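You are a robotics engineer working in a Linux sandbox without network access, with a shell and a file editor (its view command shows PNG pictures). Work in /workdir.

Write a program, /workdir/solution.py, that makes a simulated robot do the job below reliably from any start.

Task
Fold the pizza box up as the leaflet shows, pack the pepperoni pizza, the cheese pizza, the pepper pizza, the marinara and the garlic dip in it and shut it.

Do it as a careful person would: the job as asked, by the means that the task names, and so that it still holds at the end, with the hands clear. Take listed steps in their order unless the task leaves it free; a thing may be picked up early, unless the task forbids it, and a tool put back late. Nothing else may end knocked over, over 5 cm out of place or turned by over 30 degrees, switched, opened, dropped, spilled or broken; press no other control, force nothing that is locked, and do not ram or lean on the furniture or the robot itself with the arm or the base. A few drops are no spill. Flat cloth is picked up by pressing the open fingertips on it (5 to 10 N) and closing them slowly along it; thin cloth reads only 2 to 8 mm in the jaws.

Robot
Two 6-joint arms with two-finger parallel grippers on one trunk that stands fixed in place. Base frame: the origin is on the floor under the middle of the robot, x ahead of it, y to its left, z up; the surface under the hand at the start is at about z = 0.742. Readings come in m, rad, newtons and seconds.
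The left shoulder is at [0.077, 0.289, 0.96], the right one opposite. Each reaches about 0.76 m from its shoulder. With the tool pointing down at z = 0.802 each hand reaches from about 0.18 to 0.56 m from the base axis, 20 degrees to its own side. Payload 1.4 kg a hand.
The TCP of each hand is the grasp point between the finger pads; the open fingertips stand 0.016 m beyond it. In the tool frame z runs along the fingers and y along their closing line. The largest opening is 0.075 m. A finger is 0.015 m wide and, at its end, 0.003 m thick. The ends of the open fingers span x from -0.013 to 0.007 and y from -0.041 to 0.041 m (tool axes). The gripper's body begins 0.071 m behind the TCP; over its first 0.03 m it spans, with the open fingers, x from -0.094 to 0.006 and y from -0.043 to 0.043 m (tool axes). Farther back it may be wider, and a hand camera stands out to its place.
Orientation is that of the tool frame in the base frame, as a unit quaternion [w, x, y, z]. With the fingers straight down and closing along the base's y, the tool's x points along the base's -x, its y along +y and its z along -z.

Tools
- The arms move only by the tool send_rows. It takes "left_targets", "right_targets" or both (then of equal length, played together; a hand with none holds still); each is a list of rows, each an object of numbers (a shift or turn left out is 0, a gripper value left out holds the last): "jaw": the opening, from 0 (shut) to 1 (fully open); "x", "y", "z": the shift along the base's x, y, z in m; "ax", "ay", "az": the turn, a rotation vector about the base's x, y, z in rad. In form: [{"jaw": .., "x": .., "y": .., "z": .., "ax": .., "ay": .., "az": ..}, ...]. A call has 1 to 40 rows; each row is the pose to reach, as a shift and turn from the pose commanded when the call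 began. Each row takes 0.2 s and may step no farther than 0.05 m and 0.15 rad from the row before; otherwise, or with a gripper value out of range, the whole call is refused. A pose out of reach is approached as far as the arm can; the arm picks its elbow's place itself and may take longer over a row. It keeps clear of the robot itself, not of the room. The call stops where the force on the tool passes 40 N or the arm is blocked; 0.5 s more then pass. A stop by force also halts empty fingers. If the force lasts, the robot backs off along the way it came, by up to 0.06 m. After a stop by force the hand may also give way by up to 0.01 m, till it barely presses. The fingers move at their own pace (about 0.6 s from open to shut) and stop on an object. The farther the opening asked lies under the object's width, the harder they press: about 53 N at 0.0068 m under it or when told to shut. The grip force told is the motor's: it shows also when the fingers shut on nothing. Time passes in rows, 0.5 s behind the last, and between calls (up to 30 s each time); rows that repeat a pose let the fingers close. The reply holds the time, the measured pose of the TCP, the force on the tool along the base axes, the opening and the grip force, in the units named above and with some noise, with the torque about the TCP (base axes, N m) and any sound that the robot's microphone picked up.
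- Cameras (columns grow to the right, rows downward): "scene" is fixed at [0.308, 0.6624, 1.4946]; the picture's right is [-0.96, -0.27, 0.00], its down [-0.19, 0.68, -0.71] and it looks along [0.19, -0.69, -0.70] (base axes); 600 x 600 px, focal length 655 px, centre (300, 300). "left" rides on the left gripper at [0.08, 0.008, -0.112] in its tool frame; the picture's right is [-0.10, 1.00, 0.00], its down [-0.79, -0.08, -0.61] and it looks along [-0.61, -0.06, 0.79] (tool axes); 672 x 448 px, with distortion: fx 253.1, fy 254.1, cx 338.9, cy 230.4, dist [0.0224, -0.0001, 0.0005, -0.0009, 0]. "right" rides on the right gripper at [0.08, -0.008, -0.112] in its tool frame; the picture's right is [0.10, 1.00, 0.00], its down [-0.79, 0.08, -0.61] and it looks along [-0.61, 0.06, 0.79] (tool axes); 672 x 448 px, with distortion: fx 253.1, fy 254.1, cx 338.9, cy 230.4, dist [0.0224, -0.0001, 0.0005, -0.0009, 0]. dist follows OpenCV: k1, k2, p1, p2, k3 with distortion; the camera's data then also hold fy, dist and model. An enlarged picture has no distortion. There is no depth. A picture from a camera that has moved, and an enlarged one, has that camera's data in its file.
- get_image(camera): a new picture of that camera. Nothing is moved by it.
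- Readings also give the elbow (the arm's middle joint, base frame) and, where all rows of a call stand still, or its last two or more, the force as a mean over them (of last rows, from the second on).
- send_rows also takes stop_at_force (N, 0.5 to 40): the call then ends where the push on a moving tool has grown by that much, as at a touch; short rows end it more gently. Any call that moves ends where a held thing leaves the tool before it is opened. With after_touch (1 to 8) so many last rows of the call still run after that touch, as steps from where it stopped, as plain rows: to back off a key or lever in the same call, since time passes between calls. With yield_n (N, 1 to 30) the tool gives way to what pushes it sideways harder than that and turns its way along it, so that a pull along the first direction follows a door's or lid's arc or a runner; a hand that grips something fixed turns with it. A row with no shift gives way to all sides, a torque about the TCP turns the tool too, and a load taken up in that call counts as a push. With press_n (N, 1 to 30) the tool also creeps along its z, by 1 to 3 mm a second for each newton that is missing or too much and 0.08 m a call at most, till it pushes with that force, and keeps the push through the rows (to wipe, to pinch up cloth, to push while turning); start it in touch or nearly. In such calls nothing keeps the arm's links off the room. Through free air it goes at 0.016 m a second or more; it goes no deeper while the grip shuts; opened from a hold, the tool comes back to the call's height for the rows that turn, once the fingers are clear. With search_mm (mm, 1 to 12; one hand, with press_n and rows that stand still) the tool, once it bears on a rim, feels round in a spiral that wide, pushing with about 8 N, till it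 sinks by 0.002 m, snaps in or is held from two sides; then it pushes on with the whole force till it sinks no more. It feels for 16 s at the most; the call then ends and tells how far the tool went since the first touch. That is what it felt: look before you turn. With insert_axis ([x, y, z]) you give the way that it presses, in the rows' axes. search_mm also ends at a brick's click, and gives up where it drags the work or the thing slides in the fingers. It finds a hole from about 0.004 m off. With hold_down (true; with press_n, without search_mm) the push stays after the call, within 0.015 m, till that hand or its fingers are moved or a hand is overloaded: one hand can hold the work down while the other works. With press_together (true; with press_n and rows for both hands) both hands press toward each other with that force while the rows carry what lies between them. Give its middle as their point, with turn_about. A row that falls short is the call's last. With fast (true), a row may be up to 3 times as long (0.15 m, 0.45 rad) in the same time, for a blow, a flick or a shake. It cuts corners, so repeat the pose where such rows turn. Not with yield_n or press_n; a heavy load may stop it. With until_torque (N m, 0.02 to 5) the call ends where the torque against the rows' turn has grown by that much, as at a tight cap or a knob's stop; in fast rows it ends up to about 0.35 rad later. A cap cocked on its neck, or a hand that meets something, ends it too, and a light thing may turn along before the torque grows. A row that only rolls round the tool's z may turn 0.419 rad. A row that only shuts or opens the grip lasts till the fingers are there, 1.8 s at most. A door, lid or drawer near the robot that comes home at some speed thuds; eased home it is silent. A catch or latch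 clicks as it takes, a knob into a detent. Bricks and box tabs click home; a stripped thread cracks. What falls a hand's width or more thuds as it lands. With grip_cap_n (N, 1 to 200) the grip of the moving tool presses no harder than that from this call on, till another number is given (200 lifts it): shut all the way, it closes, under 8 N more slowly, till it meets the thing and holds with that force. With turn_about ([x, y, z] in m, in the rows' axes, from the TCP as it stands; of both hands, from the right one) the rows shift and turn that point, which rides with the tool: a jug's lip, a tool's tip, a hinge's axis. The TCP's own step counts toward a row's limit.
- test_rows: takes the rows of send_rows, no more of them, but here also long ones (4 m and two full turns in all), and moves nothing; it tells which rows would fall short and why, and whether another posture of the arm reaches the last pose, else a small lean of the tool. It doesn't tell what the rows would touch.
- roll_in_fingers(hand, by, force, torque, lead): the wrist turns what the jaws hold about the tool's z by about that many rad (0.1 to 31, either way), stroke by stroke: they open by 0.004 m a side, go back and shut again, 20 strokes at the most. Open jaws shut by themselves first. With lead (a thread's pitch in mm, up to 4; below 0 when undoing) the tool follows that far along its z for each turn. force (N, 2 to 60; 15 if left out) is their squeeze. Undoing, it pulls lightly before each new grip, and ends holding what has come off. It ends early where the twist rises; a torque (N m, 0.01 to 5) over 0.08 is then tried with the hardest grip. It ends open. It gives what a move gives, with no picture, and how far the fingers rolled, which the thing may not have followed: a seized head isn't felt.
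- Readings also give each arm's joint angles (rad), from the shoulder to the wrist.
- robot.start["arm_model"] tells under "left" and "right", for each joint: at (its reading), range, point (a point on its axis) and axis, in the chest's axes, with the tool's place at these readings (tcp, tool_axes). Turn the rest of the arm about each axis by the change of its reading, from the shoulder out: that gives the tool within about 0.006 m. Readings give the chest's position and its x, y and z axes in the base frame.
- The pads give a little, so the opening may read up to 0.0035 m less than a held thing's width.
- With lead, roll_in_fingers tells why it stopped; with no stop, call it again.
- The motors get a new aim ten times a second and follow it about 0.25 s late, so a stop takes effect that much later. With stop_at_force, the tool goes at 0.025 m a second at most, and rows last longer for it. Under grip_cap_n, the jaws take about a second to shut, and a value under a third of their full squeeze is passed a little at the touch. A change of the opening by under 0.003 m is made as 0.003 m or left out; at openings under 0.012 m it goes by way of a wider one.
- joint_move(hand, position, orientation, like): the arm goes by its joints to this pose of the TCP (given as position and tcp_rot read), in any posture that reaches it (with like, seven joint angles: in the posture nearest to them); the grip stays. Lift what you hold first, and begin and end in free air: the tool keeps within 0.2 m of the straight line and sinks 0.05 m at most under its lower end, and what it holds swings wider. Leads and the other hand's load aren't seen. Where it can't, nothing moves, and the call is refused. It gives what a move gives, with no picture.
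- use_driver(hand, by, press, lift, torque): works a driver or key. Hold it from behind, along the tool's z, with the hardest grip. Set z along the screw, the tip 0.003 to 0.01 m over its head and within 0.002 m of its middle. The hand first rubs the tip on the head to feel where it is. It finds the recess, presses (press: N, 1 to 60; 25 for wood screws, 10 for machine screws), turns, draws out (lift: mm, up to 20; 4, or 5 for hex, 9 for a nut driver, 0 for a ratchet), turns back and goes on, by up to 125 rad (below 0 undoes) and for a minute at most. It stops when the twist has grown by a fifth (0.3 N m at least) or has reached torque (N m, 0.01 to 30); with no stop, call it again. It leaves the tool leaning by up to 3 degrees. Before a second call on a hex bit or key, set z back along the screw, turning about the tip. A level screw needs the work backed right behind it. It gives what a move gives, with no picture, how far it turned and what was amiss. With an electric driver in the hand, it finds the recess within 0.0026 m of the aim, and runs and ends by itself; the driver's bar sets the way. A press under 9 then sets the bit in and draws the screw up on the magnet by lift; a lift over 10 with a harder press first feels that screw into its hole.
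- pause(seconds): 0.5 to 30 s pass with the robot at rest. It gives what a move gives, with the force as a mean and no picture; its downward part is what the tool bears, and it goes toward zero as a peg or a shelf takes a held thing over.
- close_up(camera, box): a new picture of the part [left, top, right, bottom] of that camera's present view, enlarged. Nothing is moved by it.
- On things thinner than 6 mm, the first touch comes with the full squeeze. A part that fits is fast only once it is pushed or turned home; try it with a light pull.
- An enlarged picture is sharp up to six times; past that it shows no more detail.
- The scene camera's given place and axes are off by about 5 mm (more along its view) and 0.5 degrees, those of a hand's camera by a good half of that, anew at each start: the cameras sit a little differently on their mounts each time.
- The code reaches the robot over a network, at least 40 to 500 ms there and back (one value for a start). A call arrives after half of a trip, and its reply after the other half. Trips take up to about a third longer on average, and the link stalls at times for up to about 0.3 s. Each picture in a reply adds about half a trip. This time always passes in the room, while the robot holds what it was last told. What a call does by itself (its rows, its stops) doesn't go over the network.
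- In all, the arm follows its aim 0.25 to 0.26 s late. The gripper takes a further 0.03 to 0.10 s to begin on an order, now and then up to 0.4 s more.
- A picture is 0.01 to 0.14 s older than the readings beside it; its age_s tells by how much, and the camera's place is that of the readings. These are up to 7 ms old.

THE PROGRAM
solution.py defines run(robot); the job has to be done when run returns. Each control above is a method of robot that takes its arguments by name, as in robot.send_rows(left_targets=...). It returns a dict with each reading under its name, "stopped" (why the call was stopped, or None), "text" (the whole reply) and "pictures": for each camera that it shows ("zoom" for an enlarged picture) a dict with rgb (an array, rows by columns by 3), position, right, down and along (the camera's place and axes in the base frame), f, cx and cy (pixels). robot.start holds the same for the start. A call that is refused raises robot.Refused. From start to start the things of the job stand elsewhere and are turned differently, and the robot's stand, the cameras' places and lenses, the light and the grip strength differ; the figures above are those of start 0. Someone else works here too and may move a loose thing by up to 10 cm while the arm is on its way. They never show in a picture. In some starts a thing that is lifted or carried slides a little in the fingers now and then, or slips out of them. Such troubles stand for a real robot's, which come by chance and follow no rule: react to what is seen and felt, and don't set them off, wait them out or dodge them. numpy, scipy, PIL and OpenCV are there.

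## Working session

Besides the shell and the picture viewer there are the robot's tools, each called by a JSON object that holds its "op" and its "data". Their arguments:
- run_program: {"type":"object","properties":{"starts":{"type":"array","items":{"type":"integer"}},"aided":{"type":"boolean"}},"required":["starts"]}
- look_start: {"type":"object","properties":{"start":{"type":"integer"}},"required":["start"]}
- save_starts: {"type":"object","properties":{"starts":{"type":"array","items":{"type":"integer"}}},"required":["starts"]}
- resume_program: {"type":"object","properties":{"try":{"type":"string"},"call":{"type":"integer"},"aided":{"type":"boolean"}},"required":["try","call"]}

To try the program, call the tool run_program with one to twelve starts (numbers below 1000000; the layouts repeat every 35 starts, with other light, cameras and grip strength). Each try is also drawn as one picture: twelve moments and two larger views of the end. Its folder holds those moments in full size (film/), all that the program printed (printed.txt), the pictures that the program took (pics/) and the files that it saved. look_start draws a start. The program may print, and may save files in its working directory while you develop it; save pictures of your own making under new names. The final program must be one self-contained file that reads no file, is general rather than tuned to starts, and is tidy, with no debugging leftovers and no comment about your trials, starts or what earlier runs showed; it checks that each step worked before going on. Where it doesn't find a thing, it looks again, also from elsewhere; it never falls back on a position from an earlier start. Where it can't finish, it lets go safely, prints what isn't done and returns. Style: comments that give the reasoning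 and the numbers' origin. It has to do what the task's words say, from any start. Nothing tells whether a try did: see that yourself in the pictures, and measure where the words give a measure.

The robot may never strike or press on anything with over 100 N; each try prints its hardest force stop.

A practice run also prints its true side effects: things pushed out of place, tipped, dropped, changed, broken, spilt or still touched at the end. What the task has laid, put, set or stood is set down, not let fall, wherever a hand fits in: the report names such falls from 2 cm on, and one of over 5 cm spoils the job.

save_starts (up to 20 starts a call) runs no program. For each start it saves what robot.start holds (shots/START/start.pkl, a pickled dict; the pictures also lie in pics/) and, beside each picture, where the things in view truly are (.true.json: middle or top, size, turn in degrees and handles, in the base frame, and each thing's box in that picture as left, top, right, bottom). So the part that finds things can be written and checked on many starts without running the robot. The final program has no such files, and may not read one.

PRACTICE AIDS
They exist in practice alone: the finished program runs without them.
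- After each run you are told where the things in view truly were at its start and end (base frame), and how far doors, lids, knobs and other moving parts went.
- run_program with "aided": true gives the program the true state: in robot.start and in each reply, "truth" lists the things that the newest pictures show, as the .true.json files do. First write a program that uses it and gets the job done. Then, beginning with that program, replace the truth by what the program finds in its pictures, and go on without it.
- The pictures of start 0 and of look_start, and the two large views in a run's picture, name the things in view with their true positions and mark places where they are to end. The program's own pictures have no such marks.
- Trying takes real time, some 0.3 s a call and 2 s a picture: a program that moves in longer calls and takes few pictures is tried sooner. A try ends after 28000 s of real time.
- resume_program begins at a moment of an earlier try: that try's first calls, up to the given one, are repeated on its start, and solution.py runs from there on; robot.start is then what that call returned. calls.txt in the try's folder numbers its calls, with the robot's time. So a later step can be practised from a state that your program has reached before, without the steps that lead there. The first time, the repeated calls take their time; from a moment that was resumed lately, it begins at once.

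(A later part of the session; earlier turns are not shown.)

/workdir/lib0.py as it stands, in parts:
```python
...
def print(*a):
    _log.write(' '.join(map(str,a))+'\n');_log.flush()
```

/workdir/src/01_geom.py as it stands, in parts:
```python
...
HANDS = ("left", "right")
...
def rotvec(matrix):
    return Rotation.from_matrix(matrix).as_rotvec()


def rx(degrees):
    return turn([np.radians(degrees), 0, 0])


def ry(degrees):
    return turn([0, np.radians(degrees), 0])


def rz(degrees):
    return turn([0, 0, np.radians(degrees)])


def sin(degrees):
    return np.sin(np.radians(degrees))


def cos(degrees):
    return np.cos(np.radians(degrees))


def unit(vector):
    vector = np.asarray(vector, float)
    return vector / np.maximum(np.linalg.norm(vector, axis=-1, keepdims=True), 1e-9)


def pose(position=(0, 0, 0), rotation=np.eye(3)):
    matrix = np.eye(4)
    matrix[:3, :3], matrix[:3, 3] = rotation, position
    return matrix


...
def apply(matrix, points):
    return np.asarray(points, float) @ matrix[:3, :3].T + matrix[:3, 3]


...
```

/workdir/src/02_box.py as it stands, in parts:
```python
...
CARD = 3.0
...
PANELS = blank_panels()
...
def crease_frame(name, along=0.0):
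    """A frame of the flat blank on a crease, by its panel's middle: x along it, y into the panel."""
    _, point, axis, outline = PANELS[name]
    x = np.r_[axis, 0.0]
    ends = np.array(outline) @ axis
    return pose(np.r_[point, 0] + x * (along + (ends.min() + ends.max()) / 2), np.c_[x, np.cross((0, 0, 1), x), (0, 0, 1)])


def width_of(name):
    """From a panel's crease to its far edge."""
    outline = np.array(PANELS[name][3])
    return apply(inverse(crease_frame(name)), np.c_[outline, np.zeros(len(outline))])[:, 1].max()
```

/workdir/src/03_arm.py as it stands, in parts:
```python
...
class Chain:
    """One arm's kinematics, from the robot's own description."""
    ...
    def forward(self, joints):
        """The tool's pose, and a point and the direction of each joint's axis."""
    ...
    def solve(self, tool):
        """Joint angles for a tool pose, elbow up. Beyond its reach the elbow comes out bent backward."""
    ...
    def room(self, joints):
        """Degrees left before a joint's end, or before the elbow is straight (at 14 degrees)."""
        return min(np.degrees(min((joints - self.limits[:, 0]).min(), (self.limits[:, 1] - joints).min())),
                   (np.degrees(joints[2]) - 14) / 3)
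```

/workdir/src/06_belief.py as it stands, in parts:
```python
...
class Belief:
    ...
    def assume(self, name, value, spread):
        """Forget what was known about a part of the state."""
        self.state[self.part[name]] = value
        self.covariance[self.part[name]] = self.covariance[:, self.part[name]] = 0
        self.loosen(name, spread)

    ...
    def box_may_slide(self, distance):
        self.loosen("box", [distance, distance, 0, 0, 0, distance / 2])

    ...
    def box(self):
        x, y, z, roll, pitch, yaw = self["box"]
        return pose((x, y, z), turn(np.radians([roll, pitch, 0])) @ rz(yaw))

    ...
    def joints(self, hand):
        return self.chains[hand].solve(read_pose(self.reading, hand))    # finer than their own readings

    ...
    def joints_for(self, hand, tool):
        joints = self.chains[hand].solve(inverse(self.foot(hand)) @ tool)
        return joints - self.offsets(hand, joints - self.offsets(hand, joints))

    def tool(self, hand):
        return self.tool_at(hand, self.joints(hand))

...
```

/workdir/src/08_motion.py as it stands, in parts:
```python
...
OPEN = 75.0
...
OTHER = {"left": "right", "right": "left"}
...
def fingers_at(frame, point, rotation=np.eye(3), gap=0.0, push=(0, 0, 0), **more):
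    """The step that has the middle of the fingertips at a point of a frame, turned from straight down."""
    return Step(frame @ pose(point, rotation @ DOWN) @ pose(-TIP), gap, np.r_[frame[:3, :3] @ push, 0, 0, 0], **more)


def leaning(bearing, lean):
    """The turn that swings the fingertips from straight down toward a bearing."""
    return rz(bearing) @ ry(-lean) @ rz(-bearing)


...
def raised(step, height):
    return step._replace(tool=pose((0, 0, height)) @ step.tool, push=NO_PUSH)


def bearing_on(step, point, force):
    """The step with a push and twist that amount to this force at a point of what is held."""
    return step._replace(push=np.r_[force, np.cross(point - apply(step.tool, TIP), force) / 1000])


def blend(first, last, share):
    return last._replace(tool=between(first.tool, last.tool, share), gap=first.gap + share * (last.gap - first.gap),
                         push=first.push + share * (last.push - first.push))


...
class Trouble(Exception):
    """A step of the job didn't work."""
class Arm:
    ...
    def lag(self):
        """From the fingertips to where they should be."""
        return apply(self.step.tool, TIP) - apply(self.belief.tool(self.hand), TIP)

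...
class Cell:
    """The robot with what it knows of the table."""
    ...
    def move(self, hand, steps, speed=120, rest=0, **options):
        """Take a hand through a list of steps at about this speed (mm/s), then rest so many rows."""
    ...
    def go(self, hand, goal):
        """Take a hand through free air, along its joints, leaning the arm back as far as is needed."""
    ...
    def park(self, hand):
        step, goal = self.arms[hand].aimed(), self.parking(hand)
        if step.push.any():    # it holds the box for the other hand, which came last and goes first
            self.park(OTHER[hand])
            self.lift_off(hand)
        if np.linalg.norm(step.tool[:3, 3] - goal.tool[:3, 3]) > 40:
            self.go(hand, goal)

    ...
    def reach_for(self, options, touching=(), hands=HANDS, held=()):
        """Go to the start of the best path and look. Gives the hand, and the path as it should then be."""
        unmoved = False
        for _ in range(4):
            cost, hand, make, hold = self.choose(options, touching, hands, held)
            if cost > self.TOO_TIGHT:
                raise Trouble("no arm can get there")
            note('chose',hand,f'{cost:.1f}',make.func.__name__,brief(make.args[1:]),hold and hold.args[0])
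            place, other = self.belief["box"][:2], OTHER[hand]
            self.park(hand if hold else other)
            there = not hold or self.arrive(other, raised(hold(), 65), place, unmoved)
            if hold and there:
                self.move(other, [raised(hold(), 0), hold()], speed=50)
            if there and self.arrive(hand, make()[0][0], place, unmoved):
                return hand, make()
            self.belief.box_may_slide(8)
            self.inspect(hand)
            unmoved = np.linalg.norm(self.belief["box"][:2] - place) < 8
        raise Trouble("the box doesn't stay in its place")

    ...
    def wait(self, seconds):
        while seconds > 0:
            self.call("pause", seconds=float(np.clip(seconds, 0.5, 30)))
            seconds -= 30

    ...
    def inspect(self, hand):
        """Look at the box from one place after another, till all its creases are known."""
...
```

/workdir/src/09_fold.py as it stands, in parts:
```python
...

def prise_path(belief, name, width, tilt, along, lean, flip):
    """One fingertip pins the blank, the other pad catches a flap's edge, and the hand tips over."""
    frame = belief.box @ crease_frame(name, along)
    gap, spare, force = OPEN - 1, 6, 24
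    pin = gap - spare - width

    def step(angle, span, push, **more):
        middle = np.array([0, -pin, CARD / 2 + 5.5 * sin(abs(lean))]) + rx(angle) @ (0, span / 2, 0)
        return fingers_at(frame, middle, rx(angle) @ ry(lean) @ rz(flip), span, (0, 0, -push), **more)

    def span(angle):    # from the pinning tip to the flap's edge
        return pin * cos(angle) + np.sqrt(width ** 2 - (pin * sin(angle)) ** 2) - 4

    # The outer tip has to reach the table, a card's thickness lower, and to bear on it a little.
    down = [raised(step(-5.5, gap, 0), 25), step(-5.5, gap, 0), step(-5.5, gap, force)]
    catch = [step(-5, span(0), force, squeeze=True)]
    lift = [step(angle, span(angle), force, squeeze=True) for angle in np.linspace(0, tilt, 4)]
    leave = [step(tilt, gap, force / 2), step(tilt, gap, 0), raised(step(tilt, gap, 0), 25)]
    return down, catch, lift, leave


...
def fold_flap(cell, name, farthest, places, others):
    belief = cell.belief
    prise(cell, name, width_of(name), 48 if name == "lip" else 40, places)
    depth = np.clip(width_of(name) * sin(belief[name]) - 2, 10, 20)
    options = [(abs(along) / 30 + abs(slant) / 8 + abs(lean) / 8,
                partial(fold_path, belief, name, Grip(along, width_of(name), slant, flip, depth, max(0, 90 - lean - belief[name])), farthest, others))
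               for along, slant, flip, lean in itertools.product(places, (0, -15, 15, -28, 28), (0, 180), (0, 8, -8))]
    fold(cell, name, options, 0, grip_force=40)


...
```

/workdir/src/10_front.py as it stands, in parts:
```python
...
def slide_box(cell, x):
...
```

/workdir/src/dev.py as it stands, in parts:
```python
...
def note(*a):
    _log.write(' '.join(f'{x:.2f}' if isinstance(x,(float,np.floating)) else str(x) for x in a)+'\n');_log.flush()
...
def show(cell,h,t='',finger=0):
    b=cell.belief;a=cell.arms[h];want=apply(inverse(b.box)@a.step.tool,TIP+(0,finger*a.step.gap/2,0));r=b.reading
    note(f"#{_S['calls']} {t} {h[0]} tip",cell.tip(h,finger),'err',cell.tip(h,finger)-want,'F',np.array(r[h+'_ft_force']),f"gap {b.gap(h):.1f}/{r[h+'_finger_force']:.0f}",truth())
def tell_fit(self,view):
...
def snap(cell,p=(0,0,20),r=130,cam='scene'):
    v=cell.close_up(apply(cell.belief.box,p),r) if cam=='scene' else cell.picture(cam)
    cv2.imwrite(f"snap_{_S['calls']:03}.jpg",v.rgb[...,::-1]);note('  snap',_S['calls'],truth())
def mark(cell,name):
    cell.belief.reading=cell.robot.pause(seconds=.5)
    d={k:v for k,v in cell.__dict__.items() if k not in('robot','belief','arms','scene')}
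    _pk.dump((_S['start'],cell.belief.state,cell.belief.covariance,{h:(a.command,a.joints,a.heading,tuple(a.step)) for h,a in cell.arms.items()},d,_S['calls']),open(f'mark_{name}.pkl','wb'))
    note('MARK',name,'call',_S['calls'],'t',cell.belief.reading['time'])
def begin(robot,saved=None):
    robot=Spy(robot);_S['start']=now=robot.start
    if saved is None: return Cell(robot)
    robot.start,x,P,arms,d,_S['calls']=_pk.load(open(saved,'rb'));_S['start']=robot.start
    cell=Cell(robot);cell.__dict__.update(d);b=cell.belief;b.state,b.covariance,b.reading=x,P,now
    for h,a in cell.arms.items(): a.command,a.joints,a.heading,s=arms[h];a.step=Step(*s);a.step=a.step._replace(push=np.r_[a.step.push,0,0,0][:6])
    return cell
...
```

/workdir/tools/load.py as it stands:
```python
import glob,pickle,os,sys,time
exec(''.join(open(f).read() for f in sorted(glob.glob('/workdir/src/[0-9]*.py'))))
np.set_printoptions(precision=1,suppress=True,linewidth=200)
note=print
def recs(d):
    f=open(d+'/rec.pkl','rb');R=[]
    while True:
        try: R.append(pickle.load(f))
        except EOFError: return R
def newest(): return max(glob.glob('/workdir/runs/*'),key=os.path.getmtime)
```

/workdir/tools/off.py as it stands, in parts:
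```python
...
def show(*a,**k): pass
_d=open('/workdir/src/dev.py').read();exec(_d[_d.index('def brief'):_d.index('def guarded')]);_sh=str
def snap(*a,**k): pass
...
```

{"op": "resume_program", "data": {"try": "046_start10", "call": 304, "aided": true}}

```text
start 10: the program ran to its end; ended at 959 s after 26 calls; force stops 0; side effects: none; picture: runs/049_start10/film.png
truly, at the start (base frame, m): pizza box middle [0.381, -0.158, 0.737], turned -94.0 degrees; pepperoni pizza middle [0.582, 0.08, 0.753], turned -96.0 degrees; pizza box inside top [0.383, -0.158, 0.738], turned -94.0 degrees; cheese pizza middle [0.509, 0.088, 0.753], turned -94.0 degrees; pepper pizza middle [0.435, 0.096, 0.753], turned -97.0 degrees; marinara middle [0.368, 0.144, 0.754], turned -96.0 degrees; garlic dip middle [0.359, 0.065, 0.754], turned -96.0 degrees; orange t-shirt middle [0.399, 0.347, 0.762], its own corners (two of the hem, then the upper outer ends) [[0.416, 0.289, 0.741], [0.373, 0.32, 0.737], [0.434, 0.352, 0.736], [0.254, 0.362, 0.742]], the middle of its top edge [0.366, 0.391, 0.737], 20% lying open; pizza box left front ear middle [0.286, -0.036, 0.737], turned to -0.0 degrees (shut 90.0, open 0.0); pizza box wall top middle [0.252, -0.15, 0.737], turned to -0.0 degrees (shut 90.0, open 0.0); pizza box front wall middle [0.28, -0.152, 0.737], turned to -0.0 degrees (shut 90.0, open 0.0); pizza box inner wall middle [0.225, -0.148, 0.737], turned to 0.0 degrees (shut 90.0, open 0.0); wooden serving board middle [0.468, 0.093, 0.739], turned -96.0 degrees; pizza box left side middle [0.388, -0.042, 0.737], turned to 0.0 degrees (shut 90.0, open 0.0); pizza box right front ear middle [0.271, -0.268, 0.737], turned to -0.0 degrees (shut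 90.0, open 0.0); yo-yo middle [0.592, 0.209, 0.751], turned -96.0 degrees
truly, at the end (base frame, m): pizza box middle [0.202, -0.153, 0.737], turned -92.0 degrees; pepperoni pizza middle [0.582, 0.08, 0.753], turned -96.0 degrees; cheese pizza middle [0.509, 0.088, 0.753], turned -94.0 degrees; pepper pizza middle [0.435, 0.096, 0.753], turned -97.0 degrees; garlic dip middle [0.359, 0.065, 0.754], turned -96.0 degrees; pizza box lid flap middle [0.491, -0.161, 0.737], turned to -0.0 degrees (shut 90.0, open 0.0); pizza box lid middle [0.399, -0.158, 0.737], turned to 0.0 degrees (shut 90.0, open 0.0); pizza box left lid wing middle [0.405, -0.053, 0.737], turned to 0.4 degrees (shut 90.0, open 0.0); pizza box right lid wing middle [0.399, -0.264, 0.737], turned to 0.2 degrees (shut 90.0, open 0.0); orange t-shirt middle [0.399, 0.347, 0.762], its own corners (two of the hem, then the upper outer ends) [[0.416, 0.289, 0.741], [0.373, 0.32, 0.737], [0.434, 0.352, 0.736], [0.254, 0.362, 0.742]], the middle of its top edge [0.366, 0.391, 0.737], 20% lying open; pizza box back wall middle [0.303, -0.156, 0.737], turned to -0.0 degrees (shut 90.0, open 0.0); pizza box left back ear middle [0.281, -0.09, 0.762], turned to 81.7 degrees (shut 90.0, open 0.0); pizza box right back ear middle [0.28, -0.22, 0.762], turned to 75.9 degrees (shut 90.0, open 0.0); wooden serving board middle [0.468, 0.093, 0.739], turned -96.0 degrees; prize tray middle [0.504, -0.43, 0.75], turned -96.0 degrees; pizza box left side middle [0.205, -0.061, 0.761], turned to 88.7 degrees (shut 90.0, open 0.0)
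truly, parts that move: pizza box left front ear turns from 90 (shut) to 0 (open) degrees: -0 at the start, -0 to 89.8 on the way, 89.8 at the end; pizza box wall top turns from 90 (shut) to 0 (open) degrees: -0 at the start, -0 to 82.1 on the way, 82.1 at the end; pizza box front wall turns from 90 (shut) to 0 (open) degrees: -0 at the start, -0 to 89.5 on the way, 89.5 at the end; pizza box inner wall turns from 90 (shut) to 0 (open) degrees: 0 at the start, 0 to 97 on the way, 97 at the end; pizza box left side turns from 90 (shut) to 0 (open) degrees: 0 at the start, 0 to 89 on the way, 88.7 at the end; pizza box right front ear turns from 90 (shut) to 0 (open) degrees: -0 at the start, -0 to 89.6 on the way, 89.6 at the end; pizza box left back ear turns from 90 (shut) to 0 (open) degrees: 81.7 at the start, 81.7 to 81.7 on the way, 81.7 at the end; pizza box right side turns from 90 (shut) to 0 (open) degrees: 89 at the start, 89 to 89 on the way, 89 at the end
```

```bash
cd /workdir && N=120 ./last 5 0.45 'snap_*'
```

```text
runs/049_start10
chose right 0.2 slide_path (left (35 50 0 0 25 0) (252 -149 737)) None
  look 307_right q=0.94 E dbox=[-1.1  2.9 -0.1  0.2] T front=90 inner=97 L=89 lbe=82 lfe=90 rbe=76 top=82 box=(418 -163 737 y-4 t0)
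#313 work [-1.1  0.5  3.4] r tip [-131.2   92.    21.4] err [-0.3 -0.9 -3.1] F [ 0.6 -0.4 -0.9] gap 2.1/53 T box=(252 -152 741 y-2 t1)
  look 316_right q=0.95 E dbox=[-0.1 -0.1 -0.1  0.4] T R=89 box=(252 -152 737 y-3 t0)
chose right 0.0 prise_path (lip 43 48 0 0 0) None
  look 318_right q=0.93 E dbox=[-2.6  0.2 -0.1  0.6] 
#320 caught r tip [290.9  -5.5  -4.1] err [14.  -5.5 -2.8] F [-1.2 -0.6 21.8] gap 48.0/0 
#321 lifted r tip [255.4  -7.8  -8.1] err [ -6.8  -7.8 -28.7] F [ 7.3  1.7 17.4] gap 0.0/22 T box=(248 -152 737 y-3 t0)
  look 325_right q=0.96  T box=(239 -151 737 y-3 t0)
chose right 34.8 fold_path (lip (-25 43 15 180 10 99) 155 {}) None
Traceback (most recent call last):
  File "solution.py", line 1668, in run
    try: f(robot)
         ~^^^^^^^
  File "solution.py", line 1683, in run
    fold_flap(cell,'lip',155,(0,-25,25,-50,50),{});mark(cell,'lip')
    ~~~~~~~~~^^^^^^^^^^^^^^^^^^^^^^^^^^^^^^^^^^^^^
  File "solution.py", line 1321, in fold_flap
    fold(cell, name, options, 0, grip_force=40)
    ~~~~^^^^^^^^^^^^^^^^^^^^^^^^^^^^^^^^^^^^^^^
  File "solution.py", line 1302, in fold
    cell.check_pinch(hand)
    ~~~~~~~~~~~~~~~~^^^^^^
  File "solution.py", line 1141, in check_pinch
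    raise Trouble(f"the {hand} hand has missed the card")
<run_path>.Trouble: the right hand has missed the card

0ls: cannot access 'runs/049_start10/snap_*': No such file or directory
Traceback (most recent call last):
  File "/workdir/tools/mont.py", line 8, in <module>
    w=max(i.width for i in ims);h=max(i.height for i in ims)
ValueError: max() iterable argument is empty
```

```bash
cd /workdir
python3 - <<'E'
p='/workdir/src/09_fold.py';s=open(p).read()
a=s.index('def prise_path');b=s.index('Grip = ')
s=s[:a]+'''def prise_path(belief, name, tilt, along, lean, flip, dip=4.0):
    """One fingertip pins the blank, the other pad catches a flap's edge, and the hand tips over.

    The outer tip first dips to the table, a card's thickness (2.3 degrees) lower, and bears on it a little.
    """
    frame, width = belief.box @ crease_frame(name, along), width_of(name)
    gap, spare, force = OPEN - 1, 6, 24
    pin = np.array([0, spare + width - gap, CARD / 2 + 5.5 * sin(abs(lean))])

    def step(angle, span, push):
        step = fingers_at(frame, pin + rx(angle) @ (0, span / 2, 0), rx(angle) @ ry(lean) @ rz(flip), span)
        return bearing_on(step, apply(frame, pin + (0, 20, 0)), (0, 0, -push))

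    def span(angle):    # well under the distance from the pinning tip to the flap's edge
        return -pin[1] * cos(angle) + np.sqrt(width ** 2 - (pin[1] * sin(angle)) ** 2) - 18

    down = [raised(step(-dip, gap, 0), 25), step(-dip, gap, 0), step(-dip, gap, force)]
    lift = [step(angle, span(angle), force) for angle in np.linspace(0, tilt, 4)]
    leave = [step(tilt, gap, force / 2), step(tilt, gap, 0), raised(step(tilt, gap, 0), 25)]
    return down, [step(-dip, span(0), force)], lift, leave


def prise(cell, name, tilt, places):
    """Bend a flap that lies flat far enough for a finger to get at its edge."""
    belief = cell.belief
    options = [(abs(along) / 30 + abs(lean) / 4 + less / 3, partial(prise_path, belief, name, tilt - less, along, lean, flip))
               for along, lean, flip, less in itertools.product(places, (0, -12, 12), (0, 180), (0, 8, 15))]
    hand, make = cell.reach_for(options, touching=(name, PANELS[name][0]))
    dip = 4.0
    for _ in range(3):
        down, [catch], lift, leave = make(dip)
        cell.move(hand, down, speed=50)
        cell.move(hand, [catch], speed=20, rest=4, grip_cap_n=13)
        show(cell,hand,f'caught {dip}')
        if belief.gap(hand) > catch.gap + 4:
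            break
        # The hand has moved toward the tip that bore the whole load.
        dip += 1.5 * np.sign(cell.arms[hand].lag() @ (belief.box @ crease_frame(name))[:3, 1])
        cell.move(hand, [raised(catch, 0), raised(catch, 12)], speed=50)
    else:
        raise Trouble(f"the fingers don't catch the edge of the {name}")
    cell.move(hand, lift, speed=100)
    show(cell,hand,'lifted')
    cell.move(hand, leave, speed=80)
    belief.box_may_slide(5)
    belief.assume(name, 20, 10)
    cell.inspect(hand)


'''+s[b:]
s=s.replace('prise(cell, name, width_of(name), 48 if','prise(cell, name, 48 if')
open(p,'w').write(s)
import re
for p in ('09_fold','10_front','11_lid'):
    p=f'/workdir/src/{p}.py';s=open(p).read()
    s=re.sub(r'    hand, \((.*)\) = (cell.reach_for\(.*\))\n',r'    hand, make = \2\n    \1 = make()\n',s)
    open(p,'w').write(s)
p='/workdir/src/08_motion.py';s=open(p).read()
s=s.replace("return hand, make()","return hand, make").replace("Gives the hand, and the path as it should then be.","Gives the hand and the function that makes the path.")
open(p,'w').write(s)
E
./dry | tail -3; ./mk
```

```text
chose right 0.2 slide_path (left (35 50 0 0 25 0) (252 -149 737)) None
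  > room 11(J6@6) trunk 61@8 other 377@7 card 24@7 clutter 60@7 /11 cost 0
chose right 0.0 prise_path (lip 48 0 0 0) None
```

{"op": "resume_program", "data": {"try": "046_start10", "call": 304, "aided": true}}

```text
start 10: the program ran to its end; ended at 944 s after 23 calls; force stops 0; side effects: none; picture: runs/050_start10/film.png
truly, at the start (base frame, m): pizza box middle [0.381, -0.158, 0.737], turned -94.0 degrees; pepperoni pizza middle [0.582, 0.08, 0.753], turned -96.0 degrees; pizza box inside top [0.383, -0.158, 0.738], turned -94.0 degrees; cheese pizza middle [0.509, 0.088, 0.753], turned -94.0 degrees; pepper pizza middle [0.435, 0.096, 0.753], turned -97.0 degrees; marinara middle [0.368, 0.144, 0.754], turned -96.0 degrees; garlic dip middle [0.359, 0.065, 0.754], turned -96.0 degrees; orange t-shirt middle [0.399, 0.347, 0.762], its own corners (two of the hem, then the upper outer ends) [[0.416, 0.289, 0.741], [0.373, 0.32, 0.737], [0.434, 0.352, 0.736], [0.254, 0.362, 0.742]], the middle of its top edge [0.366, 0.391, 0.737], 20% lying open; pizza box left front ear middle [0.286, -0.036, 0.737], turned to -0.0 degrees (shut 90.0, open 0.0); pizza box wall top middle [0.252, -0.15, 0.737], turned to -0.0 degrees (shut 90.0, open 0.0); pizza box front wall middle [0.28, -0.152, 0.737], turned to -0.0 degrees (shut 90.0, open 0.0); pizza box inner wall middle [0.225, -0.148, 0.737], turned to 0.0 degrees (shut 90.0, open 0.0); wooden serving board middle [0.468, 0.093, 0.739], turned -96.0 degrees; pizza box left side middle [0.388, -0.042, 0.737], turned to 0.0 degrees (shut 90.0, open 0.0); pizza box right front ear middle [0.271, -0.268, 0.737], turned to -0.0 degrees (shut 90.0, open 0.0); yo-yo middle [0.592, 0.209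, 0.751], turned -96.0 degrees
truly, at the end (base frame, m): pizza box middle [0.238, -0.15, 0.737], turned -93.0 degrees; pepperoni pizza middle [0.582, 0.08, 0.753], turned -96.0 degrees; cheese pizza middle [0.509, 0.088, 0.753], turned -94.0 degrees; pepper pizza middle [0.435, 0.096, 0.753], turned -97.0 degrees; marinara middle [0.368, 0.144, 0.754], turned -96.0 degrees; garlic dip middle [0.359, 0.065, 0.754], turned -96.0 degrees; pizza box lid flap middle [0.527, -0.165, 0.737], turned to 0.4 degrees (shut 90.0, open 0.0); pizza box lid middle [0.435, -0.16, 0.737], turned to 0.0 degrees (shut 90.0, open 0.0); pizza box right lid wing middle [0.433, -0.266, 0.737], turned to 0.2 degrees (shut 90.0, open 0.0); pizza box left lid wing middle [0.444, -0.055, 0.737], turned to 0.5 degrees (shut 90.0, open 0.0); orange t-shirt middle [0.399, 0.347, 0.762], its own corners (two of the hem, then the upper outer ends) [[0.416, 0.289, 0.741], [0.373, 0.32, 0.737], [0.434, 0.352, 0.736], [0.254, 0.362, 0.742]], the middle of its top edge [0.366, 0.391, 0.737], 20% lying open; pizza box back wall middle [0.339, -0.155, 0.737], turned to -0.0 degrees (shut 90.0, open 0.0); pizza box right back ear middle [0.315, -0.219, 0.762], turned to 75.9 degrees (shut 90.0, open 0.0); pizza box left back ear middle [0.319, -0.089, 0.762], turned to 81.7 degrees (shut 90.0, open 0.0); prize tray middle [0.504, -0.43, 0.75], turned -96.0 degrees; wooden serving board middle [0.468, 0.093, 0.739], turned -96.0 degrees
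truly, parts that move: pizza box left front ear turns from 90 (shut) to 0 (open) degrees: -0 at the start, -0 to 89.8 on the way, 89.8 at the end; pizza box wall top turns from 90 (shut) to 0 (open) degrees: -0 at the start, -0 to 82.1 on the way, 82.1 at the end; pizza box front wall turns from 90 (shut) to 0 (open) degrees: -0 at the start, -0 to 89.5 on the way, 89.5 at the end; pizza box inner wall turns from 90 (shut) to 0 (open) degrees: 0 at the start, 0 to 97 on the way, 97 at the end; pizza box left side turns from 90 (shut) to 0 (open) degrees: 0 at the start, 0 to 89 on the way, 88.7 at the end; pizza box right front ear turns from 90 (shut) to 0 (open) degrees: -0 at the start, -0 to 89.6 on the way, 89.6 at the end; pizza box left back ear turns from 90 (shut) to 0 (open) degrees: 81.7 at the start, 81.7 to 81.7 on the way, 81.7 at the end; pizza box right side turns from 90 (shut) to 0 (open) degrees: 89 at the start, 89 to 89 on the way, 89 at the end
```

```bash
cd /workdir && N=120 ./last 5 0.45 'snap_*' | tail -n +6
```

```text
chose right 0.0 prise_path (lip 48 0 0 0) None
#320 caught 4.0 r tip [285.   -6.5  -5.3] err [15.  -6.5 -5.1] F [ 2.1 -1.4 23.1] gap 52.4/5 T box=(253 -151 737 y-3 t0)
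#323 caught 2.5 r tip [279.3  -7.   -5.1] err [ 9.3 -7.  -5.5] F [ 4.4  0.  22.4] gap 51.2/0 T box=(243 -151 737 y-3 t0)
#326 caught 1.0 r tip [274.9  -7.8  -4.9] err [ 4.9 -7.8 -6. ] F [ 4.9 -1.2 23.5] gap 52.5/0 T box=(243 -150 737 y-3 t0)
Traceback (most recent call last):
  File "solution.py", line 1686, in run
    try: f(robot)
         ~^^^^^^^
  File "solution.py", line 1701, in run
    fold_flap(cell,'lip',155,(0,-25,25,-50,50),{});mark(cell,'lip')
    ~~~~~~~~~^^^^^^^^^^^^^^^^^^^^^^^^^^^^^^^^^^^^^
  File "solution.py", line 1328, in fold_flap
    prise(cell, name, 48 if name == "lip" else 40, places)
    ~~~~~^^^^^^^^^^^^^^^^^^^^^^^^^^^^^^^^^^^^^^^^^^^^^^^^^
  File "solution.py", line 1259, in prise
    raise Trouble(f"the fingers don't catch the edge of the {name}")
<run_path>.Trouble: the fingers don't catch the edge of the lip

0ls: cannot access 'runs/050_start10/snap_*': No such file or directory
Traceback (most recent call last):
  File "/workdir/tools/mont.py", line 8, in <module>
    w=max(i.width for i in ims);h=max(i.height for i in ims)
ValueError: max() iterable argument is empty
```

```bash
cd /workdir && python3 - <<'E'
p='/workdir/src/dev.py';s=open(p).read()
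s=s.replace("""'F',np.array(r[h+'_ft_force']),""","""'rot',np.degrees(rotvec(b.tool(h)[:3,:3]@a.step.tool[:3,:3].T))@b.box[:3,:3],'F',np.array(r[h+'_ft_force']),""")
open(p,'w').write(s)
E
cp exp.py exp_lid.py
cat > exp.py <<'E'
@guarded
def run(robot):
    cell=begin(robot,'/workdir/m.pkl');b=cell.belief
    b.locked={"front","top","inner","left","right","left front ear","right front ear"};slide_box(cell,252);mark(cell,'near')
    hand,make=cell.reach_for([(0,partial(prise_path,b,'lip',48,0,0,0))],('lip','lid'));mark(cell,'there')
    down,[catch],lift,leave=make(4.0)
    for s in down: cell.move(hand,[s],speed=50,rest=2);show(cell,hand,'down');note(b.reading['right_moment'])
    snap(cell,(280,0,10),60)
    for g in (70,66,60,52): cell.move(hand,[blend(down[-1],catch,(74-g)/24)],speed=20,rest=3,grip_cap_n=13);show(cell,hand,f'g{g}')
    snap(cell,(280,0,10),60)
E
./mk
```

```text
(no output)
```

{"op": "resume_program", "data": {"try": "046_start10", "call": 304, "aided": true}}

```text
start 10: the program ran to its end; ended at 937 s after 25 calls; force stops 0; side effects: pz box lid is still touched; picture: runs/051_start10/film.png
truly, at the start (base frame, m): pizza box middle [0.381, -0.158, 0.737], turned -94.0 degrees; pepperoni pizza middle [0.582, 0.08, 0.753], turned -96.0 degrees; pizza box inside top [0.383, -0.158, 0.738], turned -94.0 degrees; cheese pizza middle [0.509, 0.088, 0.753], turned -94.0 degrees; pepper pizza middle [0.435, 0.096, 0.753], turned -97.0 degrees; marinara middle [0.368, 0.144, 0.754], turned -96.0 degrees; garlic dip middle [0.359, 0.065, 0.754], turned -96.0 degrees; orange t-shirt middle [0.399, 0.347, 0.762], its own corners (two of the hem, then the upper outer ends) [[0.416, 0.289, 0.741], [0.373, 0.32, 0.737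], [0.434, 0.352, 0.736], [0.254, 0.362, 0.742]], the middle of its top edge [0.366, 0.391, 0.737], 20% lying open; pizza box left front ear middle [0.286, -0.036, 0.737], turned to -0.0 degrees (shut 90.0, open 0.0); pizza box wall top middle [0.252, -0.15, 0.737], turned to -0.0 degrees (shut 90.0, open 0.0); pizza box front wall middle [0.28, -0.152, 0.737], turned to -0.0 degrees (shut 90.0, open 0.0); pizza box inner wall middle [0.225, -0.148, 0.737], turned to 0.0 degrees (shut 90.0, open 0.0); wooden serving board middle [0.468, 0.093, 0.739], turned -96.0 degrees; pizza box left side middle [0.388, -0.042, 0.737], turned to 0.0 degrees (shut 90.0, open 0.0); pizza box right front ear middle [0.271, -0.268, 0.737], turned to -0.0 degrees (shut 90.0, open 0.0); yo-yo middle [0.592, 0.209, 0.751], turned -96.0 degrees
truly, at the end (base frame, m): pizza box middle [0.252, -0.152, 0.737], turned -93.0 degrees; pepperoni pizza middle [0.582, 0.08, 0.753], turned -96.0 degrees; cheese pizza middle [0.509, 0.088, 0.753], turned -94.0 degrees; pepper pizza middle [0.435, 0.096, 0.753], turned -97.0 degrees; marinara middle [0.368, 0.144, 0.754], turned -96.0 degrees; garlic dip middle [0.359, 0.065, 0.754], turned -96.0 degrees; pizza box lid flap middle [0.541, -0.164, 0.737], turned to 0.2 degrees (shut 90.0, open 0.0); pizza box lid middle [0.449, -0.16, 0.737], turned to -0.0 degrees (shut 90.0, open 0.0); pizza box right lid wing middle [0.448, -0.266, 0.737], turned to 0.2 degrees (shut 90.0, open 0.0); pizza box left lid wing middle [0.457, -0.055, 0.737], turned to 0.5 degrees (shut 90.0, open 0.0); orange t-shirt middle [0.399, 0.347, 0.762], its own corners (two of the hem, then the upper outer ends) [[0.416, 0.289, 0.741], [0.373, 0.32, 0.737], [0.434, 0.352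, 0.736], [0.254, 0.362, 0.742]], the middle of its top edge [0.366, 0.391, 0.737], 20% lying open; pizza box back wall middle [0.353, -0.156, 0.737], turned to -0.0 degrees (shut 90.0, open 0.0); pizza box right back ear middle [0.329, -0.22, 0.762], turned to 75.9 degrees (shut 90.0, open 0.0); pizza box left back ear middle [0.332, -0.09, 0.762], turned to 81.7 degrees (shut 90.0, open 0.0); prize tray middle [0.504, -0.43, 0.75], turned -96.0 degrees; wooden serving board middle [0.468, 0.093, 0.739], turned -96.0 degrees
truly, parts that move: pizza box left front ear turns from 90 (shut) to 0 (open) degrees: -0 at the start, -0 to 89.8 on the way, 89.8 at the end; pizza box wall top turns from 90 (shut) to 0 (open) degrees: -0 at the start, -0 to 82.1 on the way, 82.1 at the end; pizza box front wall turns from 90 (shut) to 0 (open) degrees: -0 at the start, -0 to 89.5 on the way, 89.5 at the end; pizza box inner wall turns from 90 (shut) to 0 (open) degrees: 0 at the start, 0 to 97 on the way, 97 at the end; pizza box left side turns from 90 (shut) to 0 (open) degrees: 0 at the start, 0 to 89 on the way, 88.7 at the end; pizza box right front ear turns from 90 (shut) to 0 (open) degrees: -0 at the start, -0 to 89.6 on the way, 89.6 at the end; pizza box left back ear turns from 90 (shut) to 0 (open) degrees: 81.7 at the start, 81.7 to 81.7 on the way, 81.7 at the end; pizza box right side turns from 90 (shut) to 0 (open) degrees: 89 at the start, 89 to 89 on the way, 89 at the end
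```

```bash
cd /workdir && N=120 ./last 2 0.6 'snap_*' | tail -n +6
```

```text
MARK near call 317 t 917.10
chose right 0.0 prise_path (lip 48 0 0 0) None
  look 319_right q=0.93 E dbox=[-3.   0.3 -0.1  0.6] 
MARK there call 320 t 925.80
#321 down r tip [281.7  -5.8  12.6] err [ -0.2  -5.8 -11.3] rot [-1.   2.6  1. ] F [ 2.9  0.4 -0.5] gap 74.7/0 
[0.02, 0.03, 0.04]
#322 down r tip [285.8  -4.7   3.6] err [ 3.9 -4.7  4.7] rot [-0.8  1.8  0.9] F [-1.5 -2.2  4.5] gap 74.5/0 
[-0.02, -0.15, -0.04]
#323 down r tip [283.9  -7.   -3.3] err [ 2.  -7.  -2.2] rot [-1.6  2.5  1.2] F [-4.6 -2.  25.9] gap 74.0/0 
[0.13, -0.87, -0.09]
  snap 324 
#325 g70 r tip [285.6  -6.6  -3. ] err [ 5.7 -6.6 -2.1] rot [-1.5  1.8  1.1] F [-1.2 -0.7 23.8] gap 70.5/0 
#326 g66 r tip [286.9  -6.6  -3.9] err [ 9.  -6.6 -3. ] rot [-1.3  0.7  1.1] F [-1.1 -1.9 24. ] gap 67.0/0 
#327 g60 r tip [288.9  -6.6  -4.9] err [14.  -6.6 -4.3] rot [-1.3 -0.3  0.9] F [-1.2 -1.  22.7] gap 60.4/0 
#328 g52 r tip [286.6  -6.8  -4.9] err [15.7 -6.8 -4.6] rot [-1.2 -0.5  0.8] F [ 3.3 -0.8 22.1] gap 50.5/0 
  snap 329 
0
```

```bash
cd /workdir && python3 - <<'E'
p='/workdir/src/dev.py';s=open(p).read()
s+='''_call=Cell.call;_lags=[]
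def _call2(self,control,**k):
    r=_call(self,control,**k)
    for h,a in self.arms.items():
        if h+'_targets' in k or control=='pause': _lags.append((h,_S['calls'],r['time'],a.chain.solve(a.command),a.joints,self.belief.joints(h),a.heading,a.step.push.any() or a.step.squeeze,control))
    _pk.dump(_lags,open('lags.pkl','wb'));return r
Cell.call=_call2
'''
open(p,'w').write(s)
E
cat > exp.py <<'E'
@guarded
def run(robot):
    cell=begin(robot);b=cell.belief;cell.lane=b.box;g=np.random.default_rng(1)
    for hand,s in (('left',1),('right',-1)):
        cell.park(OTHER[hand]);n=0
        while n<14:
            st=fingers_at(np.eye(4),(g.uniform(270,580),s*g.uniform(-60,280),g.uniform(850,900)),leaning(g.uniform(-90,90),g.uniform(0,40))@rz(g.uniform(-70,70)))
            if b.chains[hand].room(b.joints_for(hand,st.tool))<6 or st.tool[0,3]>500 and st.tool[1,3]>-60: continue
            n+=1;cell.go(hand,st);cell.wait(1);
            for d in (4,20):
                cell.move(hand,[st._replace(tool=pose(d*unit(g.normal(size=3)))@st.tool)],speed=50,rest=1)
            if n==3: cell.wait(20)
E
./mk
```

```text
(no output)
```

{"op": "run_program", "data": {"starts": [10,12]}}

```text
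start 10: the program ran to its end; ended at 257 s after 116 calls; force stops 0; side effects: none; picture: runs/052_start10/film.png
truly, at the start (base frame, m): pizza box middle [0.381, -0.158, 0.737], turned -94.0 degrees; pepperoni pizza middle [0.582, 0.08, 0.753], turned -96.0 degrees; pizza box inside top [0.383, -0.158, 0.738], turned -94.0 degrees; cheese pizza middle [0.509, 0.088, 0.753], turned -94.0 degrees; pepper pizza middle [0.435, 0.096, 0.753], turned -97.0 degrees; marinara middle [0.368, 0.144, 0.754], turned -96.0 degrees; garlic dip middle [0.359, 0.065, 0.754], turned -96.0 degrees; orange t-shirt middle [0.399, 0.347, 0.762], its own corners (two of the hem, then the upper outer ends) [[0.416, 0.289, 0.741], [0.373, 0.32, 0.737], [0.434, 0.352, 0.736], [0.254, 0.362, 0.742]], the middle of its top edge [0.366, 0.391, 0.737], 20% lying open; pizza box left front ear middle [0.286, -0.036, 0.737], turned to -0.0 degrees (shut 90.0, open 0.0); pizza box wall top middle [0.252, -0.15, 0.737], turned to -0.0 degrees (shut 90.0, open 0.0); pizza box front wall middle [0.28, -0.152, 0.737], turned to -0.0 degrees (shut 90.0, open 0.0); pizza box inner wall middle [0.225, -0.148, 0.737], turned to 0.0 degrees (shut 90.0, open 0.0); wooden serving board middle [0.468, 0.093, 0.739], turned -96.0 degrees; pizza box left side middle [0.388, -0.042, 0.737], turned to 0.0 degrees (shut 90.0, open 0.0); pizza box right front ear middle [0.271, -0.268, 0.737], turned to -0.0 degrees (shut 90.0, open 0.0); yo-yo middle [0.592, 0.209, 0.751], turned -96.0 degrees
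truly, at the end (base frame, m): pizza box middle [0.381, -0.158, 0.737], turned -94.0 degrees; pepperoni pizza middle [0.582, 0.08, 0.753], turned -96.0 degrees; pizza box inside top [0.383, -0.158, 0.738], turned -94.0 degrees; cheese pizza middle [0.509, 0.088, 0.753], turned -94.0 degrees; pepper pizza middle [0.435, 0.096, 0.753], turned -97.0 degrees; marinara middle [0.368, 0.144, 0.754], turned -96.0 degrees; garlic dip middle [0.359, 0.065, 0.754], turned -96.0 degrees; pizza box left side middle [0.388, -0.042, 0.737], turned to 0.0 degrees (shut 90.0, open 0.0); orange t-shirt middle [0.399, 0.347, 0.762], its own corners (two of the hem, then the upper outer ends) [[0.416, 0.289, 0.741], [0.373, 0.32, 0.737], [0.434, 0.352, 0.736], [0.254, 0.362, 0.742]], the middle of its top edge [0.366, 0.391, 0.737], 20% lying open; pizza box left back ear middle [0.489, -0.049, 0.737], turned to 0.0 degrees (shut 90.0, open 0.0); pizza box back wall middle [0.482, -0.165, 0.737], turned to -0.0 degrees (shut 90.0, open 0.0); pizza box left front ear middle [0.286, -0.036, 0.737], turned to -0.0 degrees (shut 90.0, open 0.0); pizza box front wall middle [0.28, -0.152, 0.737], turned to -0.0 degrees (shut 90.0, open 0.0); pizza box wall top middle [0.252, -0.15, 0.737], turned to -0.0 degrees (shut 90.0, open 0.0); wooden serving board middle [0.468, 0.093, 0.739], turned -96.0 degrees; pizza box left lid wing middle [0.588, -0.065, 0.737], turned to 0.0 degrees (shut 90.0, open 0.0)
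truly, parts that move: pizza box left front ear turns from 90 (shut) to 0 (open) degrees: -0 at the start, -0 to -0 on the way, -0 at the end; pizza box wall top turns from 90 (shut) to 0 (open) degrees: -0 at the start, -0 to -0 on the way, -0 at the end; pizza box front wall turns from 90 (shut) to 0 (open) degrees: -0 at the start, -0 to -0 on the way, -0 at the end; pizza box inner wall turns from 90 (shut) to 0 (open) degrees: 0 at the start, 0 to 0 on the way, 0 at the end; pizza box left side turns from 90 (shut) to 0 (open) degrees: 0 at the start, 0 to 0 on the way, 0 at the end; pizza box right front ear turns from 90 (shut) to 0 (open) degrees: -0 at the start, -0 to -0 on the way, -0 at the end; pizza box right side turns from 90 (shut) to 0 (open) degrees: 0 at the start, 0 to 0 on the way, 0 at the end; pizza box right back ear turns from 90 (shut) to 0 (open) degrees: 0 at the start, 0 to 0 on the way, 0 at the end

start 12: the program ran to its end; ended at 259 s after 116 calls; force stops 0; side effects: none; picture: runs/052_start12/film.png
truly, at the start (base frame, m): pizza box middle [0.35, -0.038, 0.739], turned -97.0 degrees; pepperoni pizza middle [0.585, 0.218, 0.755], turned -84.0 degrees; pizza box inside top [0.351, -0.038, 0.74], turned -97.0 degrees; cheese pizza middle [0.511, 0.211, 0.755], turned -82.0 degrees; pepper pizza middle [0.437, 0.204, 0.755], turned -85.0 degrees; marinara middle [0.362, 0.237, 0.756], turned -85.0 degrees; garlic dip middle [0.369, 0.157, 0.756], turned -85.0 degrees; pizza box front wall middle [0.249, -0.025, 0.739], turned to -0.0 degrees (shut 90.0, open 0.0); pizza box wall top middle [0.221, -0.022, 0.739], turned to -0.0 degrees (shut 90.0, open 0.0); pizza box inner wall middle [0.194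, -0.018, 0.739], turned to -0.0 degrees (shut 90.0, open 0.0); pizza box right front ear middle [0.234, -0.14, 0.739], turned to -0.0 degrees (shut 90.0, open 0.0); wooden serving board middle [0.47, 0.207, 0.741], turned -85.0 degrees; pizza box right side middle [0.336, -0.153, 0.739], turned to 0.0 degrees (shut 90.0, open 0.0); orange t-shirt middle [0.35, 0.442, 0.764], its own corners (two of the hem, then the upper outer ends) [[0.378, 0.389, 0.743], [0.329, 0.41, 0.739], [0.383, 0.454, 0.739], [0.205, 0.426, 0.745]], the middle of its top edge [0.308, 0.478, 0.739], 20% lying open; pizza box left front ear middle [0.262, 0.09, 0.739], turned to -0.0 degrees (shut 90.0, open 0.0); pizza box left side middle [0.364, 0.078, 0.739], turned to 0.0 degrees (shut 90.0, open 0.0)
truly, at the end (base frame, m): pizza box middle [0.35, -0.038, 0.739], turned -97.0 degrees; pepperoni pizza middle [0.585, 0.218, 0.755], turned -84.0 degrees; pizza box inside top [0.351, -0.038, 0.74], turned -97.0 degrees; cheese pizza middle [0.511, 0.211, 0.755], turned -82.0 degrees; pepper pizza middle [0.437, 0.204, 0.755], turned -85.0 degrees; marinara middle [0.362, 0.237, 0.756], turned -85.0 degrees; garlic dip middle [0.369, 0.157, 0.756], turned -85.0 degrees; orange t-shirt middle [0.35, 0.442, 0.764], its own corners (two of the hem, then the upper outer ends) [[0.378, 0.389, 0.743], [0.329, 0.41, 0.739], [0.383, 0.454, 0.739], [0.205, 0.426, 0.745]], the middle of its top edge [0.308, 0.478, 0.739], 20% lying open; pizza box back wall middle [0.45, -0.05, 0.739], turned to -0.0 degrees (shut 90.0, open 0.0); pizza box right back ear middle [0.436, -0.165, 0.739], turned to 0.0 degrees (shut 90.0, open 0.0); pizza box right side middle [0.336, -0.153, 0.739], turned to 0.0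 degrees (shut 90.0, open 0.0); pizza box left back ear middle [0.464, 0.065, 0.739], turned to 0.0 degrees (shut 90.0, open 0.0); pizza box left side middle [0.364, 0.078, 0.739], turned to 0.0 degrees (shut 90.0, open 0.0); pizza box lid middle [0.545, -0.062, 0.739], turned to 0.0 degrees (shut 90.0, open 0.0); pizza box front wall middle [0.249, -0.025, 0.739], turned to -0.0 degrees (shut 90.0, open 0.0); pizza box right lid wing middle [0.536, -0.167, 0.739], turned to 0.0 degrees (shut 90.0, open 0.0)
truly, parts that move: pizza box front wall turns from 90 (shut) to 0 (open) degrees: -0 at the start, -0 to -0 on the way, -0 at the end; pizza box wall top turns from 90 (shut) to 0 (open) degrees: -0 at the start, -0 to -0 on the way, -0 at the end; pizza box inner wall turns from 90 (shut) to 0 (open) degrees: -0 at the start, -0 to -0 on the way, -0 at the end; pizza box right front ear turns from 90 (shut) to 0 (open) degrees: -0 at the start, -0 to -0 on the way, -0 at the end; pizza box right side turns from 90 (shut) to 0 (open) degrees: 0 at the start, 0 to 0 on the way, 0 at the end; pizza box left front ear turns from 90 (shut) to 0 (open) degrees: -0 at the start, -0 to -0 on the way, -0 at the end; pizza box left side turns from 90 (shut) to 0 (open) degrees: 0 at the start, 0 to 0 on the way, 0 at the end; pizza box right back ear turns from 90 (shut) to 0 (open) degrees: 0 at the start, 0 to 0 on the way, 0 at the end
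```

```bash
cd /workdir && cat > tools/lag.py <<'E'
exec(open('tools/load.py').read())
import sys
np.set_printoptions(precision=2,suppress=True,linewidth=200)
st=pickle.load(open('shots/10/start.pkl','rb'))
for f in sys.argv[1:]:
  L=pickle.load(open(f+'/lags.pkl','rb'));print(f,open(f+'/log.txt').read()[-200:])
  for h in HANDS:
    ch=Chain(st,h);R=[r for r in L if r[0]==h]
    c,w,q,hd=(np.array([r[i] for r in R]) for i in (3,4,5,6));mv=np.array([r[8]=='send_rows' and not r[7] for r in R])
    lag=np.degrees(c-q);dq=np.degrees(np.diff(q,axis=0,prepend=q[:1]))
    G=[]
    for j in q:
        t,p,a=ch.forward(j);M=[(1.5,(p[1]+p[2])/2,2),(1,(p[2]+p[3])/2,3),(.5,p[4],4),(.9,apply(t,(-40,0,-110)),6)]
        G.append([sum(m*np.cross(x-p[i],(0,0,9.8))@a[i]/1000 for m,x,k in M if i<k) for i in range(6)])
    G=np.array(G)
    print(h,'err rms',np.degrees(q-w)[mv].std(0),'mean',np.degrees(q-w)[mv].mean(0),'creep',np.abs(dq[~mv]).max(0))
    for i in range(6):
        k=mv&(np.abs(hd[:,i])>.99);A=np.c_[hd[k,i],hd[k,i]*np.abs(G[k,i]),G[k,i],np.ones(k.sum())]
        x=np.linalg.solve(A.T@A+1e-3*np.eye(4),A.T@lag[k,i]);print('  J',i+1,x,'res %.2f'%(lag[k,i]-A@x).std(),'G %.1f..%.1f'%(G[:,i].min(),G[:,i].max()))
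E
python3 tools/lag.py $(ls -d runs/05[23]*)
```

```text
runs/052_start10 
left err rms [0.13 0.23 0.33 0.24 0.21 0.19] mean [-0.03 -0.03  0.24 -0.18  0.    0.01] creep [0.03 0.08 0.08 0.12 0.07 0.13]
  J 1 [0.26 0.   0.   0.02] res 0.13 G 0.0..0.0
  J 2 [ 0.21  0.06 -0.   -0.04] res 0.16 G -11.2..-3.2
  J 3 [ 0.88 -0.06 -0.02 -0.35] res 0.32 G -5.5..-4.5
  J 4 [0.34 0.04 0.21 0.23] res 0.21 G -0.8..-0.1
  J 5 [ 0.28 -0.23  1.86 -0.04] res 0.13 G -0.2..0.2
  J 6 [ 0.41  1.04  0.94 -0.03] res 0.18 G -0.0..0.0
right err rms [0.1  0.26 0.35 0.3  0.18 0.17] mean [-0.03  0.07  0.07  0.02  0.06 -0.03] creep [0.02 0.03 0.11 0.14 0.1  0.01]
  J 1 [0.28 0.   0.   0.04] res 0.10 G 0.0..0.0
  J 2 [ 0.32  0.05  0.   -0.06] res 0.21 G -11.1..-4.4
  J 3 [ 1.1  -0.11 -0.57 -2.87] res 0.34 G -5.2..-4.6
  J 4 [0.18 0.49 0.35 0.17] res 0.27 G -0.8..-0.1
  J 5 [ 0.25  0.28  0.44 -0.03] res 0.14 G -0.3..0.2
  J 6 [ 0.46  0.78 -0.68  0.04] res 0.16 G -0.0..0.0
runs/052_start12 
left err rms [0.13 0.25 0.28 0.27 0.16 0.2 ] mean [-0.04  0.06  0.02 -0.04  0.03 -0.08] creep [0.04 0.14 0.15 0.17 0.03 0.08]
  J 1 [0.26 0.   0.   0.04] res 0.12 G 0.0..0.0
  J 2 [ 0.03  0.08  0.   -0.08] res 0.17 G -11.3..-3.2
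  J 3 [-1.69  0.47 -0.05 -0.23] res 0.25 G -5.5..-4.5
  J 4 [ 0.37 -0.02  0.02  0.01] res 0.23 G -0.8..-0.1
  J 5 [ 0.31  0.74 -0.35 -0.01] res 0.12 G -0.2..0.2
  J 6 [ 0.34 -2.61  4.84  0.06] res 0.15 G -0.0..0.0
right err rms [0.11 0.34 0.35 0.29 0.13 0.21] mean [-0.01  0.01  0.1   0.05  0.02  0.06] creep [0.02 0.02 0.04 0.02 0.   0.02]
  J 1 [0.25 0.   0.   0.01] res 0.11 G 0.0..0.0
  J 2 [0.39 0.04 0.01 0.01] res 0.28 G -11.0..-4.3
  J 3 [-0.04  0.13 -0.52 -2.66] res 0.33 G -5.2..-4.6
  J 4 [0.31 0.19 0.45 0.18] res 0.26 G -0.8..-0.1
  J 5 [ 0.32  0.85 -0.19  0.  ] res 0.12 G -0.3..0.2
  J 6 [ 0.41 -4.42 13.6  -0.13] res 0.17 G -0.0..0.0
```

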